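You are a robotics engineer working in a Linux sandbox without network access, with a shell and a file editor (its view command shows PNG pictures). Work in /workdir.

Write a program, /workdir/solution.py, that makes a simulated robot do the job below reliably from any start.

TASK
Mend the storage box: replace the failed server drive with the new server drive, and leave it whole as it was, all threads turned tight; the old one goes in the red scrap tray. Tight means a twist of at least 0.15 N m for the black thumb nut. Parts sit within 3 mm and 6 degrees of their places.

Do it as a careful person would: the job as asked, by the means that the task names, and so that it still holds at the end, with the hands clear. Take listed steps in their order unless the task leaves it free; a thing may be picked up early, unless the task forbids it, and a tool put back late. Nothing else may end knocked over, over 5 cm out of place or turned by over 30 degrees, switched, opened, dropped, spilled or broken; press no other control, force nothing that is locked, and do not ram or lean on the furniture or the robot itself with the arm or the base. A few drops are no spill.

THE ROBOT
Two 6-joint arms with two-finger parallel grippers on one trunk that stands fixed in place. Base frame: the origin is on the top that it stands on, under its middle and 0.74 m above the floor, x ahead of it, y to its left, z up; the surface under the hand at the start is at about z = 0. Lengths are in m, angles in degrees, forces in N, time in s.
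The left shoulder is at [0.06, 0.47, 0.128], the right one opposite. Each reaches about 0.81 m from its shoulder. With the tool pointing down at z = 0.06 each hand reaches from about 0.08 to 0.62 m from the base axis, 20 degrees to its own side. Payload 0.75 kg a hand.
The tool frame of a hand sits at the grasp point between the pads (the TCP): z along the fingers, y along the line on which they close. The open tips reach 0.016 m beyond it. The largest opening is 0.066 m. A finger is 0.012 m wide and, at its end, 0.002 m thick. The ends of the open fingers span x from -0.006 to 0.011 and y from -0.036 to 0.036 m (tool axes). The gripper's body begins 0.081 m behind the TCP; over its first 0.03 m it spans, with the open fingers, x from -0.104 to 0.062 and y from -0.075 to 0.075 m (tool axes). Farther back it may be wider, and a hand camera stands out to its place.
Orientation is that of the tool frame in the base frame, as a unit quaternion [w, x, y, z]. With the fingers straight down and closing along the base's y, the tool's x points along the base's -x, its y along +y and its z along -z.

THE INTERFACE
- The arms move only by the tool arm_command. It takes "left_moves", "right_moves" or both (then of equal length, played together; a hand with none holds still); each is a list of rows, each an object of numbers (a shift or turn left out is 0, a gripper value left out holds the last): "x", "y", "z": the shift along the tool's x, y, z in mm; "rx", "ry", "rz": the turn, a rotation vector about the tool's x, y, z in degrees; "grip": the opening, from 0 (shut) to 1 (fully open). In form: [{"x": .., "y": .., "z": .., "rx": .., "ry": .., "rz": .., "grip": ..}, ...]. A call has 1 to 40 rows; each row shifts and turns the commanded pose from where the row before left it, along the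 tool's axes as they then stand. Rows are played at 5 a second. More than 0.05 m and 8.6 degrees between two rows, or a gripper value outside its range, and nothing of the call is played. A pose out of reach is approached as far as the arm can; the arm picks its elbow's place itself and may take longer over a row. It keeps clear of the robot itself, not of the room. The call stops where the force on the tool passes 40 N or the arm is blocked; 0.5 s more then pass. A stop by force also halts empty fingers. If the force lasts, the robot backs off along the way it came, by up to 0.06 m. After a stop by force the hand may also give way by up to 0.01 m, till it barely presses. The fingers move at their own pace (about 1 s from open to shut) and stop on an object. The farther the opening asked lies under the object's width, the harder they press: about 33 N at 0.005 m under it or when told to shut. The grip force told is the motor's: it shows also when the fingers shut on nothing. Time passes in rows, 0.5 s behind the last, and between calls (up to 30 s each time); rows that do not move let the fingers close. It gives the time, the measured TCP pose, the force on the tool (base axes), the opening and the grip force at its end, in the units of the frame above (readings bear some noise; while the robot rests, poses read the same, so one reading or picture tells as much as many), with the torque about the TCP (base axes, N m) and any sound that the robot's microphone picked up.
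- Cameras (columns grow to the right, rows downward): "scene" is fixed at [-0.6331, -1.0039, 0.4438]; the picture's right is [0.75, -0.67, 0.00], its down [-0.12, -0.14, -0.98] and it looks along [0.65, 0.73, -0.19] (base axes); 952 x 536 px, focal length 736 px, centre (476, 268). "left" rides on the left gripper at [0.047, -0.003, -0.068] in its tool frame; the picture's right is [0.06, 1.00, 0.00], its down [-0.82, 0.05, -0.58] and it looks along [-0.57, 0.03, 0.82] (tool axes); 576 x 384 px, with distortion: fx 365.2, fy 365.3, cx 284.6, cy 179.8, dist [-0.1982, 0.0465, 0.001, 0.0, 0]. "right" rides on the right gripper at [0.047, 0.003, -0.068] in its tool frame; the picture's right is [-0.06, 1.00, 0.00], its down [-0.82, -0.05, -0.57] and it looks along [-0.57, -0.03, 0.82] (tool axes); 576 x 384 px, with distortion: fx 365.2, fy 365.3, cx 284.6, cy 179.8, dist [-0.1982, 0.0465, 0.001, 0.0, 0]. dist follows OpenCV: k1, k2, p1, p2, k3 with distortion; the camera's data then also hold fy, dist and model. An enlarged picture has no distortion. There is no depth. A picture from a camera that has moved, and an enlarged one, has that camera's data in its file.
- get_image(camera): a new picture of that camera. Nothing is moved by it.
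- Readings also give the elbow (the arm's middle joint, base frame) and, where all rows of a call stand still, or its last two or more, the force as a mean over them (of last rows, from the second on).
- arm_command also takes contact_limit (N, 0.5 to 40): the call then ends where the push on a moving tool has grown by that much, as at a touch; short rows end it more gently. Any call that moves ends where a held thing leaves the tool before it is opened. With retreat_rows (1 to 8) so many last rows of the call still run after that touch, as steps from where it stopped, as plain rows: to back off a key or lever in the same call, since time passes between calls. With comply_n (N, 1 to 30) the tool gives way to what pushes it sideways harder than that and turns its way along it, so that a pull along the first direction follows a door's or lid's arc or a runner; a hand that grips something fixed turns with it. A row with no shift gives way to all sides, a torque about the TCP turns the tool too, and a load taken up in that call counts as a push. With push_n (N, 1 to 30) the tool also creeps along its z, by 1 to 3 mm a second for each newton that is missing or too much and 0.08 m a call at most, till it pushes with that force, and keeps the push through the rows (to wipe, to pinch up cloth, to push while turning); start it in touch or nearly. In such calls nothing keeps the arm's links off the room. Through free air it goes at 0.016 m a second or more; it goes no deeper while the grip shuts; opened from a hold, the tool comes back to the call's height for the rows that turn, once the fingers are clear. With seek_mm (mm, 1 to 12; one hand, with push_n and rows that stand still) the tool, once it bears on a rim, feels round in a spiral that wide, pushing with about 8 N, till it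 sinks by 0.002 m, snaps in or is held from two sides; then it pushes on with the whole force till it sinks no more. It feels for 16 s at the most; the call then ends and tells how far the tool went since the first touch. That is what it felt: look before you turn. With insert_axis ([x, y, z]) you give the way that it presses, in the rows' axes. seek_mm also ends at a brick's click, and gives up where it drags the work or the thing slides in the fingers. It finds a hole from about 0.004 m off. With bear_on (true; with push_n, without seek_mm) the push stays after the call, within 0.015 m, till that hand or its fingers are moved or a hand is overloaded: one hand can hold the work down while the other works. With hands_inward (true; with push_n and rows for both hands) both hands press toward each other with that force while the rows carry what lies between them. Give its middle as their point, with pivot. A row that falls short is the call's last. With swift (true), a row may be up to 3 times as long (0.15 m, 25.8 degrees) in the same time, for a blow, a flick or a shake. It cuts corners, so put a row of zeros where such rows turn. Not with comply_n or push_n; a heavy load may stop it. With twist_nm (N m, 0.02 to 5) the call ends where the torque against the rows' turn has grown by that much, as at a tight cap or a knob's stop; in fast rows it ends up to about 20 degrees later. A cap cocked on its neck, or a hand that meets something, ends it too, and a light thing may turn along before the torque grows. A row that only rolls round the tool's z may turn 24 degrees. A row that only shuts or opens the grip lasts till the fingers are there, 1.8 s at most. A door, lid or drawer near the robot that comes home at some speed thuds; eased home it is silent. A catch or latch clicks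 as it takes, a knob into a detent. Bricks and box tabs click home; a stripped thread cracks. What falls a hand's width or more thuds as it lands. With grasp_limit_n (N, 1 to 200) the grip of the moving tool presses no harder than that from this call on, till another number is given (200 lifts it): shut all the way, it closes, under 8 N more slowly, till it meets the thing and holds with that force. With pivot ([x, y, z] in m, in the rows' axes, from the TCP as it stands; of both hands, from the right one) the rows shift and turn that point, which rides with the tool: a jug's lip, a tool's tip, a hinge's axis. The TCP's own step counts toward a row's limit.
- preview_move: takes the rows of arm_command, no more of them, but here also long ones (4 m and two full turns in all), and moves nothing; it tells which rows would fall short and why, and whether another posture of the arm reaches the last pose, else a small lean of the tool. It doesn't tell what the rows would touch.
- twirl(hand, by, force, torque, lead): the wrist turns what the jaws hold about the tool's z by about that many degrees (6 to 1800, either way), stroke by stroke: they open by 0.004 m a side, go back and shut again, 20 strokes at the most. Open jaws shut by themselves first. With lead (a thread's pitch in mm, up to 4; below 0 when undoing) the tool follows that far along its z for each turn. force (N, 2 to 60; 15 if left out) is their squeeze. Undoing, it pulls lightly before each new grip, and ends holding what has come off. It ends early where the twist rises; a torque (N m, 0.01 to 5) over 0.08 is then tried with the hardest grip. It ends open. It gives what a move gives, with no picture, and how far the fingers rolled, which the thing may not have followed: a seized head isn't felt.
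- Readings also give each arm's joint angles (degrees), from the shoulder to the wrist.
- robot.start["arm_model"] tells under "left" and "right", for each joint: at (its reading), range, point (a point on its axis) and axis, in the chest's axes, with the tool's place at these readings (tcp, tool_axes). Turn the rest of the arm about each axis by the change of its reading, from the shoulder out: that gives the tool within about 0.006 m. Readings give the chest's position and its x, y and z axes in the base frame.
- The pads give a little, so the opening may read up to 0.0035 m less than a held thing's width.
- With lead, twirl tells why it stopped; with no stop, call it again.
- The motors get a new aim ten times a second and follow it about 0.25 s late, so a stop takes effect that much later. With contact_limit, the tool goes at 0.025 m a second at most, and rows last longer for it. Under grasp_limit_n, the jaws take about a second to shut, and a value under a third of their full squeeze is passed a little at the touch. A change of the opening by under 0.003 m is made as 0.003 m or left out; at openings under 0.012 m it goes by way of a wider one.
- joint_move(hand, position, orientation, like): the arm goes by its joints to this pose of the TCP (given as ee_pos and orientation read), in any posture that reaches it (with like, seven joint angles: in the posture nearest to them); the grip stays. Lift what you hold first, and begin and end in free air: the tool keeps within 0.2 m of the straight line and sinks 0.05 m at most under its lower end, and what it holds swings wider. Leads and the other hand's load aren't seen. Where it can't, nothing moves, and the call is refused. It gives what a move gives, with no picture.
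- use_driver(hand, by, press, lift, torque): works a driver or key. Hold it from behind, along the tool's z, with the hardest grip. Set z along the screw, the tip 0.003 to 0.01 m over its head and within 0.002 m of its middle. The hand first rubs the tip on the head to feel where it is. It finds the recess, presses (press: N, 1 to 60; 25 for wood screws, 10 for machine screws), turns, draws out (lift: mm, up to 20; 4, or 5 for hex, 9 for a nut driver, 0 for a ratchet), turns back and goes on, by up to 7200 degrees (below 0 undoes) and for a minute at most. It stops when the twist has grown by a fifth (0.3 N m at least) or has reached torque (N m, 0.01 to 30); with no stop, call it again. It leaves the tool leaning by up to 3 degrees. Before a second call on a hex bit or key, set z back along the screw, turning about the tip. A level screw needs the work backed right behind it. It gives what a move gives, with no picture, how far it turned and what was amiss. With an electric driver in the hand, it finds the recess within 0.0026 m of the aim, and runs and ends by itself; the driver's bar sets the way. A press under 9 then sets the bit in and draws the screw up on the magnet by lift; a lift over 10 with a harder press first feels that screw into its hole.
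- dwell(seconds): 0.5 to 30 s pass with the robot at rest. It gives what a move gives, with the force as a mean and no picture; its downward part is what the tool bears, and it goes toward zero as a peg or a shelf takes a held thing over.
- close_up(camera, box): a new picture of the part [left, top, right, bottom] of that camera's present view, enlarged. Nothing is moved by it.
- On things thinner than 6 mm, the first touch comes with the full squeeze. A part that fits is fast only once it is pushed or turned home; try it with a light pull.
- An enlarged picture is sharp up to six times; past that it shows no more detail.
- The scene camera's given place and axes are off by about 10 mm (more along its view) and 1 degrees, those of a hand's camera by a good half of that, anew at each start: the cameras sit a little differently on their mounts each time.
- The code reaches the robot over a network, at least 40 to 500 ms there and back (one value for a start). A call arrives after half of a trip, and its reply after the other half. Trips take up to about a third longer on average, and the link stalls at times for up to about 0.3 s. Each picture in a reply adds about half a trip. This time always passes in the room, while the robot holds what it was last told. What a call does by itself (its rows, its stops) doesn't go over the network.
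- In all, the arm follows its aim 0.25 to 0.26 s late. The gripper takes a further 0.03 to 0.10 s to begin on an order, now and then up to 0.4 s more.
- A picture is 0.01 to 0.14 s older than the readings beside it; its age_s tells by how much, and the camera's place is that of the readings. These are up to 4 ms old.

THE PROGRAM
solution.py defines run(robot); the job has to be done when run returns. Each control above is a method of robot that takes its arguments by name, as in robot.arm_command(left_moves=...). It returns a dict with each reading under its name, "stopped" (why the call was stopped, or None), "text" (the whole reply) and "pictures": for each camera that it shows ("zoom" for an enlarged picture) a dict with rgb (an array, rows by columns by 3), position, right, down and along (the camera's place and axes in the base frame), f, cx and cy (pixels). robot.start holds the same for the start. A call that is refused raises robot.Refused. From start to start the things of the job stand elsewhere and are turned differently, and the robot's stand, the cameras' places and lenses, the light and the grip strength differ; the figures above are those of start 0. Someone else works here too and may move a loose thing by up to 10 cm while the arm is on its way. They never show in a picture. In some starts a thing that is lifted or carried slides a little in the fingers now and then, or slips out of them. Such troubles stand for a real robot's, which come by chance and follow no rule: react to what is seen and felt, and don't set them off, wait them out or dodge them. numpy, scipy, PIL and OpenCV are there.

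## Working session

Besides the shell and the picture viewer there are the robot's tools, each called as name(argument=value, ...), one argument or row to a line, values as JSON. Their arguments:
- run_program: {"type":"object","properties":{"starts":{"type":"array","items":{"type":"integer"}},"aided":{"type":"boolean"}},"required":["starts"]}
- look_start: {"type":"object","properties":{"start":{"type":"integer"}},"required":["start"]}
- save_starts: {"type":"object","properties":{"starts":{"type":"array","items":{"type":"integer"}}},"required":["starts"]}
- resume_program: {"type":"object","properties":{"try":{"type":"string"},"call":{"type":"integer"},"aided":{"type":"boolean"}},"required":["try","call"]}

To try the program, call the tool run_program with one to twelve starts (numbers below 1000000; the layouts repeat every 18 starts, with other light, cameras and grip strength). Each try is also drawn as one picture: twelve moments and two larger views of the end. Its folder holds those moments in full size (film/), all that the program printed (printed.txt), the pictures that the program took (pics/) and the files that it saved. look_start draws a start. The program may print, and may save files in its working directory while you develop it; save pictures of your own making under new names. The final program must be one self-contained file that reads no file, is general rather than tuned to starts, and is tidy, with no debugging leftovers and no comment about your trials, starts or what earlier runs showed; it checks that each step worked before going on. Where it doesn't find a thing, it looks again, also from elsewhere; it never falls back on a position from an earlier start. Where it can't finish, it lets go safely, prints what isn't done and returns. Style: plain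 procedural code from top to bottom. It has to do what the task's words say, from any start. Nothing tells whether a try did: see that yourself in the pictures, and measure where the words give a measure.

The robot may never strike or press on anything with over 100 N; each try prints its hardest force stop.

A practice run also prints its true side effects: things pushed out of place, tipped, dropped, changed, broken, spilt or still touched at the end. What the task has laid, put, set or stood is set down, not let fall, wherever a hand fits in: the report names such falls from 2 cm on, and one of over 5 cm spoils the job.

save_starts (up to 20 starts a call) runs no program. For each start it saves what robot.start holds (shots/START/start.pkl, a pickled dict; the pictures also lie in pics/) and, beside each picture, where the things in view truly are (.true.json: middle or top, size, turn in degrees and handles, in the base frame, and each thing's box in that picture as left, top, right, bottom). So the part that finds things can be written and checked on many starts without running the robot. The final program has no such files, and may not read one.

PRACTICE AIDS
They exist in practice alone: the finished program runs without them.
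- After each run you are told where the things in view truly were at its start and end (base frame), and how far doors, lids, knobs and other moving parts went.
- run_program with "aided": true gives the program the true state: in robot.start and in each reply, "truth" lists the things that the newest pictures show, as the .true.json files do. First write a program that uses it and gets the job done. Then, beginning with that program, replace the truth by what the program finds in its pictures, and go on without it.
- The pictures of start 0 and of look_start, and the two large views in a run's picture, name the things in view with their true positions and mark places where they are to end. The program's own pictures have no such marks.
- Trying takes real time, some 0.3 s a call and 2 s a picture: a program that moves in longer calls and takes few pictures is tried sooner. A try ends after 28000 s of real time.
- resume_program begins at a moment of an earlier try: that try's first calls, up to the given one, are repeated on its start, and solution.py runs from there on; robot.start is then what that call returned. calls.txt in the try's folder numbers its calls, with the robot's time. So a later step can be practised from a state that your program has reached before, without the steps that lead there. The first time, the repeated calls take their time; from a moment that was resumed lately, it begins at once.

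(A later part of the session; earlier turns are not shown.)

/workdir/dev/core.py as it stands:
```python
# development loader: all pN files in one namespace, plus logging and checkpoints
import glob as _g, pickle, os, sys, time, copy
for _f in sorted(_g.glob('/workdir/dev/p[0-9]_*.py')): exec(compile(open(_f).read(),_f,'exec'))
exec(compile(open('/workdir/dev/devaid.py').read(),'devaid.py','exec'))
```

View /workdir/pics/a.png

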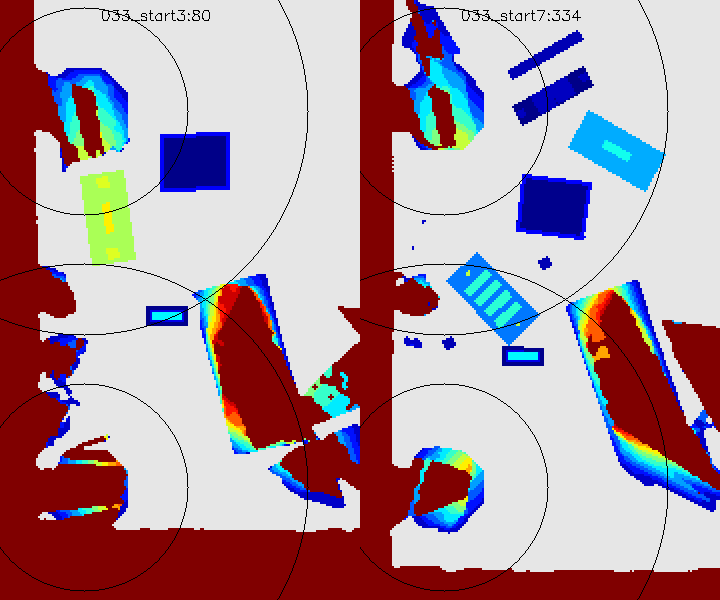

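```bash
cd /workdir; wc -l dev/*.py; cat solution.py; df -h . | tail -1; ls
```

```text
     4 dev/core.py
    38 dev/ctl.py
   119 dev/devaid.py
     4 dev/ed.py
   138 dev/fit.py
    55 dev/kin.py
    15 dev/layouts.py
   128 dev/p1_geom.py
   100 dev/p2_model.py
   215 dev/p3_see.py
   150 dev/p4_filter.py
   167 dev/p5_move.py
   147 dev/p6_find.py
   176 dev/p7_plan.py
   429 dev/p8_skills.py
    68 dev/p9_job.py
    10 dev/plot.py
    15 dev/r_bridge.py
    25 dev/rb.py
    39 dev/refine.py
    12 dev/sh.py
    11 dev/t_cls.py
    20 dev/t_col.py
    12 dev/t_dims.py
     8 dev/t_ease.py
    34 dev/t_err.py
     8 dev/t_ev.py
    48 dev/t_find.py
    44 dev/t_finger.py
     7 dev/t_fit.py
    50 dev/t_hood.py
    18 dev/t_k.py
    16 dev/t_map.py
    34 dev/t_reach.py
    14 dev/t_route.py
    13 dev/t_score.py
    12 dev/t_spot.py
    33 dev/viz.py
    36 dev/x1.py
  2472 total
import sys; sys.path.insert(0,'/workdir/dev')
from core import *
def run(robot):
    begin(Spy(robot)); run_steps(tries=3)
/dev/vda        252G  2.8G   79G   4% /
dev
pics
runs
shots
solution.py
start0
```

```bash
cd /workdir/dev; cat p1_geom.py p2_model.py
```

```text
"""Replace the failed drive of the storage box and put the box together again.

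The hand cameras do all the finding. Every picture is matched against edge models of the parts, and a
Kalman filter keeps both the places of the parts and the errors of the arms' readings up to date.
Lengths are in metres and angles in degrees; small offsets are six numbers in millimetres and degrees.
"""
import itertools

import cv2
import numpy as np
from scipy.spatial.transform import Rotation

SIDE = {"left": 1, "right": -1}
OTHER = {"left": "right", "right": "left"}
UPPER_ARM, FOREARM, HAND, ELBOW_BEND = 0.30594, 0.3, 0.1998, 11.31
JOINT_LOW = np.array([-100, -95, 27, -150, 12, -171])
JOINT_HIGH = np.array([100, 66, 165, 150, 122, 171])
ORIGIN = np.zeros(3)

S = {}  # all that the program knows during a run


class Trouble(Exception):
    """A step could not be done."""


# ---------------------------------------------------------------- geometry

def rot(vector):
    return cv2.Rodrigues(np.radians(np.asarray(vector, float)))[0]


def rotvec(R):
    return Rotation.from_matrix(R).as_rotvec(degrees=True)


def frame(place=ORIGIN, R=None):
    T = np.eye(4)
    T[:3, 3] = place
    if R is not None:
        T[:3, :3] = R
    return T


def flat(x, y, yaw, z=0.0):
    return frame([x, y, z], rot([0, 0, yaw]))


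def inv(T):
    return frame(-T[:3, :3].T @ T[:3, 3], T[:3, :3].T)


def apply(T, points):
    return np.asarray(points, float) @ T[:3, :3].T + T[:3, 3]


def unit(v):
    return v / (np.linalg.norm(v, axis=-1, keepdims=True) + 1e-12)


def heading(T):
    return np.degrees(np.arctan2(T[1, 0], T[0, 0]))


def raised(T, height):
    return frame([0, 0, height]) @ T


def gap(A, B):
    """How far A lies from B, in base axes."""
    return np.r_[(A[:3, 3] - B[:3, 3]) * 1000, rotvec(A[:3, :3] @ B[:3, :3].T)]


def nudge(x, centre=ORIGIN):
    """The small motion x, turning about centre."""
    R = rot(x[3:])
    return frame(centre - R @ centre + np.asarray(x[:3]) / 1000, R)


def offset(A, B, centre=ORIGIN):
    """The nudge that takes A to B, in A's axes."""
    M = inv(A) @ B
    return np.r_[(apply(M, centre) - centre) * 1000, rotvec(M[:3, :3])]


def between(A, B, share):
    turn = rotvec(A[:3, :3].T @ B[:3, :3])
    return frame(A[:3, 3] + share * (B[:3, 3] - A[:3, 3]), A[:3, :3] @ rot(share * turn))


def downward(place, yaw, lean=0.0):
    """A tool pose with the camera looking toward yaw; lean swings the wrist back to the camera's side."""
    return frame(place, rot([0, 0, yaw]) @ rot([0, -lean, 0]) @ np.diag([-1, 1, -1]))


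def shoulder(hand):
    return np.array([0.06, 0.47 * SIDE[hand], 0.128])


def forward(hand, q):
    s = SIDE[hand]
    R = rot([0, 0, -s * q[0]])
    p = shoulder(hand) + R @ rot([0, q[1] + ELBOW_BEND, 0]) @ [0, 0, UPPER_ARM]
    R = R @ rot([0, q[1] + q[2], 0])
    p = p + R @ [0, 0, FOREARM]
    R = R @ rot([0, 0, -s * q[3]]) @ rot([0, q[4], 0]) @ rot([0, 0, -s * q[5]])
    return frame(p + R @ [0, 0, HAND], R)


def inverse(hand, T):
    """Joint angles, elbow up, for a tool pose; the arm is stretched toward a pose that is too far."""
    s = SIDE[hand]
    w = T[:3, 3] - HAND * T[:3, 2] - shoulder(hand)
    d = np.clip(np.linalg.norm(w), 0.05, UPPER_ARM + FOREARM - 1e-5)
    base = -s * np.degrees(np.arctan2(w[1], w[0]))
    slope = np.degrees(np.arctan2(np.hypot(w[0], w[1]), w[2]))
    upper = slope - np.degrees(np.arccos((UPPER_ARM**2 + d * d - FOREARM**2) / (2 * UPPER_ARM * d)))
    fore = slope + np.degrees(np.arccos((FOREARM**2 + d * d - UPPER_ARM**2) / (2 * FOREARM * d)))
    M = (rot([0, 0, -s * base]) @ rot([0, fore, 0])).T @ T[:3, :3]
    wrist = np.degrees([-s * np.arctan2(M[1, 2], M[0, 2]), np.arccos(np.clip(M[2, 2], -1, 1)),
                        -s * np.arctan2(M[2, 1], -M[2, 0])])
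    return np.r_[base, upper - ELBOW_BEND, fore - upper + ELBOW_BEND, wrist]


def joint_jacobian(hand, q):
    T = forward(hand, q)
    return np.array([gap(forward(hand, q + e), T) * 100 for e in np.eye(6) * 0.01]).T


# ---------------------------------------------------------------- models of the parts, in millimetres
# The box's frame: x along it, to the right for one who faces its front; y to its back; z up from the table.

TONE = {"black": 0.0, "dark": 0.1, "blue": 0.4, "red": 0.4, "orange": 0.45, "grey": 0.5, "table": 0.6, "light": 0.9}
FINGER = np.array([[15.1, 26.3, -28], [8.6, -0.23, 15], [-2.7, 0.33, 16.4], [-16.7, 3.43, -33]]) / 1000
KNUCKLE = np.array([[-24, 5, -58], [-10, 60, -60], [22, 60, -50], [22, 45, -28]]) / 1000
FIT_FLOOR = np.array([0.15, 0.15, 0.15, 0.08, 0.08, 0.08])
ROD = 0.09


def box(x0, x1, y0, y1, z0, z1, colour):
    return "box", np.array([min(x0, x1), min(y0, y1), z0, max(x0, x1), max(y0, y1), z1]) / 1000, colour


def cylinder(x, y, radius, z0, z1, colour):
    return "cylinder", np.array([x, y, radius, z0, z1]) / 1000, colour


def disc(x, y, radius, z, colour):
    return "disc", np.array([x, y, radius, z - 0.02, z + 0.02]) / 1000, colour


def basin(x, y, wall, floor, height, colour):
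    return ([box(-x, x, (y - wall) * s, y * s, 0, height, colour) for s in BOTH]
            + [box((x - wall) * s, x * s, -y, y, 0, height, colour) for s in BOTH]
            + [box(1 - x, x - 1, 1 - y, y - 1, 0, floor, colour)])


def drive(stripe):
    return [box(-7.5, 7.5, -35, 35, 0, 100, "dark"), box(7.4, 7.55, -35, 35, 0, 99.9, "grey"),
            box(-6.1, 6.1, -31, 31, 99.9, 100.05, stripe)]


def shifted(solids, T):
    """The solids of a part that sits squarely at T."""
    moved = []
    for kind, g, colour in solids:
        if kind == "box":
            corners = apply(frame(T[:3, 3], np.round(T[:3, :3])), g.reshape(2, 3))
            moved.append((kind, np.r_[corners.min(0), corners.max(0)], colour))
        else:
            moved.append((kind, np.r_[apply(T, [g[0], g[1], 0])[:2], g[2], g[3:] + T[2, 3]], colour))
    return moved


def bounds(solid):
    kind, g, _ = solid
    return g.reshape(2, 3) if kind == "box" else np.array([np.r_[g[:2] - g[2], g[3]], np.r_[g[:2] + g[2], g[4]]])


def lattice(solids, step):
    """Points that fill the solids, about a step apart."""
    return np.vstack([list(itertools.product(*[np.linspace(a, b, int((b - a) / step) + 2) for a, b in bounds(solid).T]))
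                      for solid in solids])


BOTH = (1, -1)
NUTS, BAYS = ("left nut", "right nut"), ("drive 1", "drive 2", "drive 3", "drive 4")
MODEL = {
    "chassis": [box(-109.8, 109.8, -51.7, 51.7, 0, 67.5, "dark")] + [cylinder(90 * s, 0, 2.5, 67.5, 156.5, "grey") for s in BOTH],
    "hood": [box(-110, 110, -52, 52, 0, 83, "light"), box(-36, 36, -8, 8, 101, 111, "dark")]
            + [box(24 * s, 36 * s, -7.5, 7.5, 83, 101, "dark") for s in BOTH],
    "bridge": [box(-100, 100, -26, 26, 0, 3, "light")]
              + [box(1.2 * s, 50.6 * s, -24.8, 24.8, 3, 17.5, "dark") for s in BOTH]
              + [disc(26 * s, 0, 5.3, 17.6, "light") for s in BOTH] + [cylinder(90 * s, 0, 7.9, 3, 18, "light") for s in BOTH],
    "bar": [box(-100, 100, -12, 12, 2, 14, "orange")],
    "tray": basin(70, 85, 5, 4, 35, "red"),
    "holder": [box(-22, 22, -50, 50, 0, 4, "dark"), box(-12, 12, -40, 40, 4, 30, "dark")],
    "old drive": drive("red"),
    **{name: drive("blue") for name in BAYS + ("new drive",)},
    **{name: [cylinder(0, 0, 11.9, 2.5, 15, "dark"), disc(0, 0, 2.6, 15, "black")] for name in NUTS},
}
SEAT = {"hood": frame([0, 0, 0.068]), "bridge": frame([0, 0, 0.130]), "bar": frame([0, 0, 0.116]),
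        "left nut": frame([-ROD, 0, 0.151]), "right nut": frame([ROD, 0, 0.151]),
        **{name: frame([0.036 * k - 0.054, 0, 0.016]) for k, name in enumerate(BAYS)}}

GRIPPER = [box(-104, 62, -75, 75, -230, -81, "dark"), box(25, 80, -25, 25, -100, -55, "dark"),
           box(-25, 25, -75, 75, -81, -35, "dark"), box(-17, 15, -55, 55, -35, -5, "dark"), box(-6, 11, -38, 38, -5, 16, "dark")]
FOREARM_SHAPE = [box(-35, 35, -35, 35, -300, 30, "dark")]
GRIPPER_POINTS, FOREARM_POINTS = lattice(GRIPPER, 0.03), lattice(FOREARM_SHAPE, 0.04)

# How each part is taken: the grasp point's height over its foot, the tool's turns and leans, the opening
# before the grip, the width in it, and the lift that frees the part from the box.
GRIP = {
    "hood": dict(height=0.110, turns=(0, 180), leans=(0, 10, 20, 30, -10), opening=0.045, width=0.0155, lift=0.10),
    "bridge": dict(height=0.0195, turns=(0, 180), leans=(0, 10, -10), opening=0.066, width=0.051, lift=0.04),
    "bar": dict(height=0.0195, turns=(0, 180), leans=(0, 10, -10), opening=0.045, width=0.023, lift=0.055),
    **{name: dict(height=0.099, turns=(90, -90), leans=(0, 10, 20, -10), opening=0.024, width=0.0145, lift=0.11)
       for name in ("old drive", "new drive")},
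    **{name: dict(height=0.0195, turns=range(0, 360, 30), leans=(0,), opening=0.04, width=0.022, lift=0.02) for name in NUTS},
}
ON_RODS = {"bar": 0.039, "bridge": 0.027, "hood": 0.008}  # how far over its seat each would lie on the rods' tips
STROKE, PITCH = 300, 0.0008

SLACK = np.array([0.04, 0.03, 0.04, 0.1, 0.07, 0.1])
STIFFNESS = np.array([0.75, 4.4, 3.6, 0.9, 1.9, 0.31])
FULL_OPENING = 0.066
FIXED, SEATED = np.zeros(6), np.array([0.4, 0.4, 0.2, 0.1, 0.1, 0.2])
AREA, CELL, HIGHEST = np.array([[-0.15, -0.75], [0.75, 0.75]]), 0.005, 0.28
```

```bash
cd /workdir/dev; cat p3_see.py p4_filter.py
```

```text
# ---------------------------------------------------------------- matching models to pictures

def project(pic, points):
    x, y = points[..., 0] / points[..., 2], points[..., 1] / points[..., 2]
    if pic.get("dist") is not None:
        k1, k2, p1, p2 = pic["dist"][:4]
        r2 = x * x + y * y
        g = 1 + k1 * r2 + k2 * r2 * r2
        x, y = x * g + 2 * p1 * x * y + p2 * (r2 + 2 * x * x), y * g + p1 * (r2 + 2 * y * y) + 2 * p2 * x * y
    return np.stack([pic["f"] * x + pic["cx"], pic.get("fy", pic["f"]) * y + pic["cy"]], -1)


def in_view(pic, points, border=3):
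    """The pixels of points given in camera axes, and which of them the picture shows."""
    ahead = (points[..., 2] > 0.02) & (np.hypot(points[..., 0], points[..., 1]) < 1.3 * points[..., 2])
    u = project(pic, np.where(ahead[..., None], points, [0, 0, 1.0]))
    size = np.array(pic["rgb"].shape[1::-1])
    seen = ahead & (u > border).all(-1) & (u < size - 1 - border).all(-1)
    u = np.clip(u, 0, size - 1)
    if "hidden" in pic:
        seen &= pic["hidden"][u[..., 1].astype(int), u[..., 0].astype(int)] == 0
    return u, seen


def cast(solids, eye, rays):
    """Where rays from eye first meet the solids, with the number of the solid and the face that they meet."""
    reach, which, face = np.full(len(rays), np.inf), np.full(len(rays), -1), np.full(len(rays), -1)
    rays = np.where(np.abs(rays) < 1e-9, 1e-9, rays)
    for k, (kind, g, _) in enumerate(solids):
        if kind == "box":
            a, b = (g[:3] - eye) / rays, (g[3:] - eye) / rays
            near = np.minimum(a, b)
            enter, leave, side = near.max(1), np.maximum(a, b).min(1), near.argmax(1)
        else:
            e = eye[:2] - g[:2]
            square, along = rays[:, 0]**2 + rays[:, 1]**2, rays[:, :2] @ e
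            root = along * along - square * (e @ e - g[2]**2)
            half = np.sqrt(np.maximum(root, 0))
            a, b = (g[3] - eye[2]) / rays[:, 2], (g[4] - eye[2]) / rays[:, 2]
            cap, wall = np.minimum(a, b), (-along - half) / square
            enter, side = np.maximum(cap, wall), np.where(cap > wall, 2, 3)
            leave = np.where(root > 0, np.minimum(np.maximum(a, b), (half - along) / square), -np.inf)
        hit = (enter < leave) & (enter > 0) & (enter < reach)
        reach[hit], which[hit], face[hit] = enter[hit], k, side[hit]
    return reach, which, face


def tones(solids):
    return np.array([TONE[colour] for _, _, colour in solids] + [TONE["table"]])


def outline(solids, eye, focal):
    """Points about five pixels apart along all edges of the solids, and their directions."""
    points, ways = [], []

    def count(middle, length, least):
        return int(np.clip(length * focal / max(np.linalg.norm(middle - eye), 0.04) / 5, least, 150))

    def add_line(p, q):
        n = count((p + q) / 2, np.linalg.norm(q - p), 1)
        points.append(p + np.outer((np.arange(n) + 0.5) / n, q - p))
        ways.append(np.tile(unit(q - p), (n, 1)))

    for kind, g, _ in solids:
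        if kind == "box":
            for a, i, j in itertools.product(range(3), (0, 3), (0, 3)):
                p = g[:3].copy()
                p[a - 1], p[a - 2] = g[(a - 1) % 3 + i], g[(a - 2) % 3 + j]
                add_line(p, p + np.eye(3)[a] * (g[a + 3] - g[a]))
            continue
        for z in g[3:] if kind == "cylinder" else g[4:]:
            t = np.linspace(0, 2 * np.pi, count(np.r_[g[:2], z], 8 * g[2], 10), endpoint=False)
            points.append(np.c_[g[0] + g[2] * np.cos(t), g[1] + g[2] * np.sin(t), 0 * t + z])
            ways.append(np.c_[-np.sin(t), np.cos(t), 0 * t])
        if kind == "cylinder":
            e = eye[:2] - g[:2]
            for s in (1, -1):
                t = np.arctan2(e[1], e[0]) + s * np.arccos(min(1, g[2] / np.linalg.norm(e)))
                flank = g[:2] + g[2] * np.array([np.cos(t), np.sin(t)])
                add_line(np.r_[flank, g[3]], np.r_[flank, g[4]])
    return np.vstack(points), np.vstack(ways)


def pixels(pic, T, points, ways):
    """The pixels of edge points, and the directions across the edges."""
    u = project(pic, apply(T, points))
    t = unit(project(pic, apply(T, points + 1e-4 * ways)) - u)
    return u, np.c_[-t[:, 1], t[:, 0]]


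def visible_edges(pic, solids, T, others):
    """The edge points that should show, with the sense of their contrast and their weight."""
    eye = inv(T)[:3, 3]
    points, ways = outline(solids, eye, pic["f"])
    seen = in_view(pic, apply(T, points))[1]
    points, ways = points[seen], ways[seen]
    Q = apply(T, points)
    across = np.c_[pixels(pic, T, points, ways)[1], 0 * Q[:, 0]] * Q[:, 2:] * 1.2 / pic["f"]
    rays = np.vstack([Q, Q - across, Q + across])
    reach, which, face = cast(solids, eye, rays @ T[:3, :3])
    tone = tones(solids)[which]
    for more, pose in others:
        reach2, which, face2 = cast(more, inv(pose)[:3, 3], rays @ pose[:3, :3])
        hit = reach2 < reach
        reach[hit], tone[hit], face[hit] = reach2[hit], tones(more)[which[hit]], face2[hit] + 10
    depth = (np.minimum(reach, 99).reshape(3, -1) - 1) * np.linalg.norm(Q, axis=1)
    contrast, face = np.diff(tone.reshape(3, -1)[1:], axis=0)[0], face.reshape(3, -1)
    keep = (depth[0] > -0.0003) & ((contrast != 0) | (face[1] != face[2]) | (np.abs(depth[1] - depth[2]) > 0.004))
    weight = np.where(contrast != 0, 1, 0.3) * np.linalg.norm(np.cross(ways, unit(points - eye)), axis=1)
    return points[keep], ways[keep], (np.sign(contrast) * (np.abs(contrast) > 0.33))[keep], weight[keep]


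def edge_strength(pic, u, normals, sense, reach):
    """The strength of an edge at each half pixel along the normals."""
    if "channels" not in pic:
        r, g, b = cv2.split(cv2.GaussianBlur(pic["rgb"].astype(np.float32), (0, 0), 0.7))
        pic["channels"] = np.dstack([0.299 * r + 0.587 * g + 0.114 * b, g - (r + b) / 2, 0.7 * (r - b)])
    steps = np.arange(-reach - 1, reach + 1.01, 0.5)
    profile = 0
    for along in (-1.5, 0, 1.5):
        start = u + along * np.c_[normals[:, 1], -normals[:, 0]]
        xy = (start[:, None] + steps[None, :, None] * normals[:, None]).astype(np.float32)
        profile = profile + cv2.remap(pic["channels"], xy, None, cv2.INTER_CUBIC, borderMode=cv2.BORDER_REPLICATE) / 3
    slope = profile[:, 2:] - profile[:, :-2]
    return steps[1:-1], np.linalg.norm(slope, axis=2) * (slope[..., 0] * sense[:, None] >= 0)


def edge_candidates(pic, u, normals, sense, reach):
    """The places and the worth of the four strongest edges along each normal."""
    steps, strength = edge_strength(pic, u, normals, sense, reach)
    a, b, c = strength[:, :-2], strength[:, 1:-1], strength[:, 2:]
    peak = np.where((b > a) & (b >= c) & (b > 2.5), b, 0)
    place = steps[1:-1] + 0.25 * (a - c) / np.minimum(a - 2 * b + c, -1e-6)
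    best = np.argsort(-peak, axis=1)[:, :4]
    peak, place = np.take_along_axis(peak, best, 1), np.take_along_axis(place, best, 1)
    return np.where(peak > 0, place, 0), peak**2 / (peak**2 + 64)


def edge_jacobian(pic, T, points, normals, centre):
    u = project(pic, apply(T, points))
    moved = [project(pic, apply(T @ nudge(e, centre), points)) for e in np.eye(6) * 1e-3]
    return u, ((np.array(moved) - u) * normals).sum(2).T * 1e3


def coarse_match(pic, edges, T, centre, doubt):
    """Of many poses that the doubt allows, the one whose edges best meet those of the picture."""
    points, ways, sense, weight = edges
    u, normals = pixels(pic, T, points, ways)
    J = edge_jacobian(pic, T, points, normals, centre)[1] @ np.linalg.cholesky(doubt)
    _, spread, axes = np.linalg.svd(J / np.sqrt(len(J)), full_matrices=False)
    reach = int(min(4 * np.linalg.norm(spread) + 4, 90))
    steps, strength = edge_strength(pic, u, normals, sense, reach)
    strength = (strength**2 / (strength**2 + 150)).astype(np.float32)
    rng, rows = np.random.default_rng(0), np.arange(len(u))
    best, scatter = np.zeros((1, 6)), np.full(6, 1.3)
    for blur in np.geomspace(max(spread[0] / 4, 1.5), 1.2, 4):
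        smooth = cv2.GaussianBlur(strength, (int(blur * 6) * 2 + 1, 1), blur * 2) * weight[:, None]
        tries = np.vstack([best, best[rng.integers(len(best), size=2500)] + rng.normal(size=(2500, 6)) * scatter @ axes])
        column = np.clip(np.round((tries @ J.T - steps[0]) * 2).astype(int), 0, len(steps) - 1)
        worth = smooth[rows, column].sum(1) * (1 - 0.004 * (tries**2).sum(1))
        best, scatter = tries[np.argsort(-worth)[:25]], np.minimum(0.8, 1.2 * blur / (spread + 1e-6))
    return T @ nudge(np.linalg.cholesky(doubt) @ best[0], centre)


def match(pic, edges_at, expected, centre, doubt):
    """Fit a model's edges to a picture, starting from its expected pose in camera axes."""
    T, prior = expected, np.linalg.inv(doubt)
    edges = edges_at(T)
    if len(edges[0]) < 12:
        return None
    T = coarse_match(pic, edges, T, centre, doubt)
    for reach, width in ((8, 2.5), (4, 1.3), (3, 0.7)):
        points, ways, sense, weight = edges_at(T)
        if len(points) < 12:
            return None
        start, normals = pixels(pic, T, points, ways)
        places, worth = edge_candidates(pic, start, normals, sense, reach)
        for _ in range(5):
            u, J = edge_jacobian(pic, T, points, normals, centre)
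            miss = places - ((u - start) * normals).sum(1)[:, None]
            chance = worth * np.exp(-0.5 * (miss / width)**2)
            share = chance / (chance.sum(1, keepdims=True) + 0.15) * weight[:, None] / (6 * width**2)
            info, pull = (J.T * share.sum(1)) @ J, J.T @ (share * miss).sum(1)
            step = np.linalg.solve(info + prior, pull - prior @ offset(expected, T, centre))
            last, T = T, T @ nudge(step, centre)
    good = chance.max(1) > 0.15
    return {"pose": last, "info": info, "pull": pull, "score": (good * weight).sum() / weight.sum(),
            "count": (good * weight).sum(), "pixels": u, "good": good}


def finger_edges(pic, T, width):
    points, ways, sense = [], [], []
    for s in (1, -1):
        corners = FINGER * [1, s, 1] + [0, s * width / 2, 0]
        for p, q, shares in zip(corners, corners[1:], ((0.3, 0.95, 30), (0.2, 0.8, 8), (0.05, 0.95, 40))):
            points.append(p + np.outer(np.linspace(*shares), q - p))
            ways.append(np.tile(unit(q - p), (shares[2], 1)))
            sense.append(np.full(shares[2], s))
    points, ways, sense = np.vstack(points), np.vstack(ways), np.concatenate(sense)
    seen = in_view({k: v for k, v in pic.items() if k != "hidden"}, apply(T, points))[1]
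    return points[seen], ways[seen], sense[seen], np.ones(seen.sum())


def finger_mask(pic, T, width):
    mask = np.zeros(pic["rgb"].shape[:2], np.uint8)
    corners = np.vstack([FINGER, KNUCKLE, FINGER[:1]])
    rim = np.vstack([np.linspace(p, q, 12) for p, q in zip(corners, corners[1:])])
    for s in (1, -1):
        Q = apply(T, rim * [1, s, 1] + [0, s * width / 2, 0])
        Q[:, 2] = np.maximum(Q[:, 2], np.hypot(Q[:, 0], Q[:, 1]) / 1.5)
        cv2.fillPoly(mask, [np.round(project(pic, Q)).astype(np.int32)], 1)
    grow = 2 * int(pic["f"] / 73) + 1
    return cv2.dilate(mask, np.ones((grow, grow), np.uint8))


# ---------------------------------------------------------------- the filter
# Its blocks: for each arm the joints' offsets, their slack, their sag and the camera's mounting;
# for each part a nudge of its pose, which is given relative to its owner (a part, a hand or the table).

def add_block(name, spread, mean=0.0):
    """Start a block of the filter afresh."""
    if name not in S["block"]:
        S["block"][name] = np.arange(len(S["x"]), len(S["x"]) + 6)
        S["x"], S["P"] = np.pad(S["x"], (0, 6)), np.pad(S["P"], (0, 6))
    k = S["block"][name]
    S["P"][k], S["P"][:, k], S["x"][k] = 0, 0, mean
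    loosen(name, spread)


def loosen(name, spread):
    k = S["block"][name]
    S["P"][k, k] += np.square(spread)


def value(name):
    return S["x"][S["block"][name]]


def put(name, pose, spread, owner=None):
    """Enter a part at a pose relative to its owner."""
    add_block(name, spread)
    S["parts"][name] = {"pose": pose, "owner": owner}


def joint_error(hand, q):
    lever = np.sin(np.radians([0, q[1] + ELBOW_BEND, q[1] + q[2], 0, q[1] + q[2] + q[4], 0]))
    return value(hand + " offset") + value(hand + " slack") + value(hand + " sag") * lever


def where(name):
    """The believed pose of a part, of a hand, or of a hand's camera, in the base frame."""
    if name is None:
        return np.eye(4)
    if name in SIDE:
        q = S[name]["q"]
        return forward(name, q + joint_error(name, q))
    if name.endswith(" camera"):
        hand = name.split()[0]
        return where(hand) @ S[hand]["mount"] @ nudge(value(name))
    part = S["parts"][name]
    return where(part["owner"]) @ part["pose"] @ nudge(value(name))


def blocks_of(name):
    if name is None:
        return set()
    if name in SIDE:
        return {name + " offset", name + " slack", name + " sag"}
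    return {name} | blocks_of(name.split()[0] if name.endswith(" camera") else S["parts"][name]["owner"])


def relative(base, name, centre=ORIGIN):
    """The pose of name in base's axes, and its derivative by the filter's state."""
    T = inv(where(base)) @ where(name)
    J = np.zeros((6, len(S["x"])))
    for block in blocks_of(base) ^ blocks_of(name):
        for k in S["block"][block]:
            S["x"][k] += 1e-3
            J[:, k] = offset(T, inv(where(base)) @ where(name), centre) * 1e3
            S["x"][k] -= 1e-3
    return T, J


def absorb(base, name, centre, pose, info, pull=np.zeros(6)):
    """Take in a measurement of name in base's axes: a pose, its information and the fit's remaining pull."""
    before, P = S["x"].copy(), S["P"]
    for _ in range(3):
        T, J = relative(base, name, centre)
        gain = P @ J.T @ np.linalg.inv(np.eye(6) + info @ J @ P @ J.T)
        S["x"] = before + gain @ (pull + info @ (offset(T, pose, centre) + J @ (S["x"] - before)))
    P = P - gain @ info @ J @ P
    S["P"] = (P + P.T) / 2


def hand_to(name, owner, spread):
    """Give a part another owner, where it stands."""
    T, J = relative(owner, name)
    k = S["block"][name]
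    change = np.eye(len(S["x"]))
    change[k] = J
    S["P"], S["x"][k] = change @ S["P"] @ change.T, 0
    S["parts"][name] = {"pose": T, "owner": owner}
    loosen(name, spread)


def mask_picture(pic):
    """Mark what the fingers hide and what glare has wiped out."""
    hand = pic["hand"]
    glare = cv2.erode((pic["rgb"].min(2) > 248).astype(np.uint8), np.ones((5, 5)))
    pic["hidden"] = glare | finger_mask(pic, inv(where(hand + " camera")) @ where(hand), S[hand]["width"])


def picture(hand, box=None):
    if box is None:
        pic = dict(S["robot"].get_image(camera=hand)["pictures"][hand])
    else:
        pic = dict(S["robot"].close_up(camera=hand, box=[int(b) for b in box])["pictures"]["zoom"])
    pic.update(hand=hand, q=S[hand]["q"], eye=inv(where(hand + " camera")))
    mask_picture(pic)
    return pic


def measure(pic, name, edges_at, centre, least):
    """Match a model and, if the picture bears it out, let the filter learn from it."""
    camera = pic["hand"] + " camera"
    T, J = relative(camera, name, centre)
    found = match(pic, edges_at, T, centre, 1.5 * J @ S["P"] @ J.T + np.diag(FIT_FLOOR**2 * 4))
    if found is None or found["score"] < least:
        return None
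    soften = np.linalg.inv(np.eye(6) + found["info"] @ np.diag(FIT_FLOOR**2))
    absorb(camera, name, centre, found["pose"], soften @ found["info"], soften @ found["pull"])
    return found


def see_fingers(pic):
    hand = pic["hand"]
    found = measure(pic, hand, lambda T: finger_edges(pic, T, S[hand]["width"]), ORIGIN, 0.6)
    mask_picture(pic)
    return found


def riders(name):
    """The parts that sit in their places on a part, or that a hand holds."""
    return [n for n, part in S["parts"].items() if part["owner"] == name]


def assembly(name):
    return MODEL[name] + [solid for n in riders(name) for solid in shifted(MODEL[n], inv(where(name)) @ where(n))]


def surroundings(hand, eye, name):
    """All that may hide a part from a hand's camera, or lie behind it."""
    others = [(MODEL[n], eye @ where(n)) for n, part in S["parts"].items() if name not in (n, part["owner"])]
    return others + [(GRIPPER, eye @ where(OTHER[hand]))]


def see(pic, name, least=0.65):
    """Match a part, with all that sits in place on it, to a picture."""
    eye = inv(where(pic["hand"] + " camera"))
    solids, others = assembly(name), surroundings(pic["hand"], eye, name)
    points = visible_edges(pic, solids, eye @ where(name), others)[0]
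    if len(points) < 12:
        return None
    return measure(pic, name, lambda T: visible_edges(pic, solids, T, others), points.mean(0), least)
```

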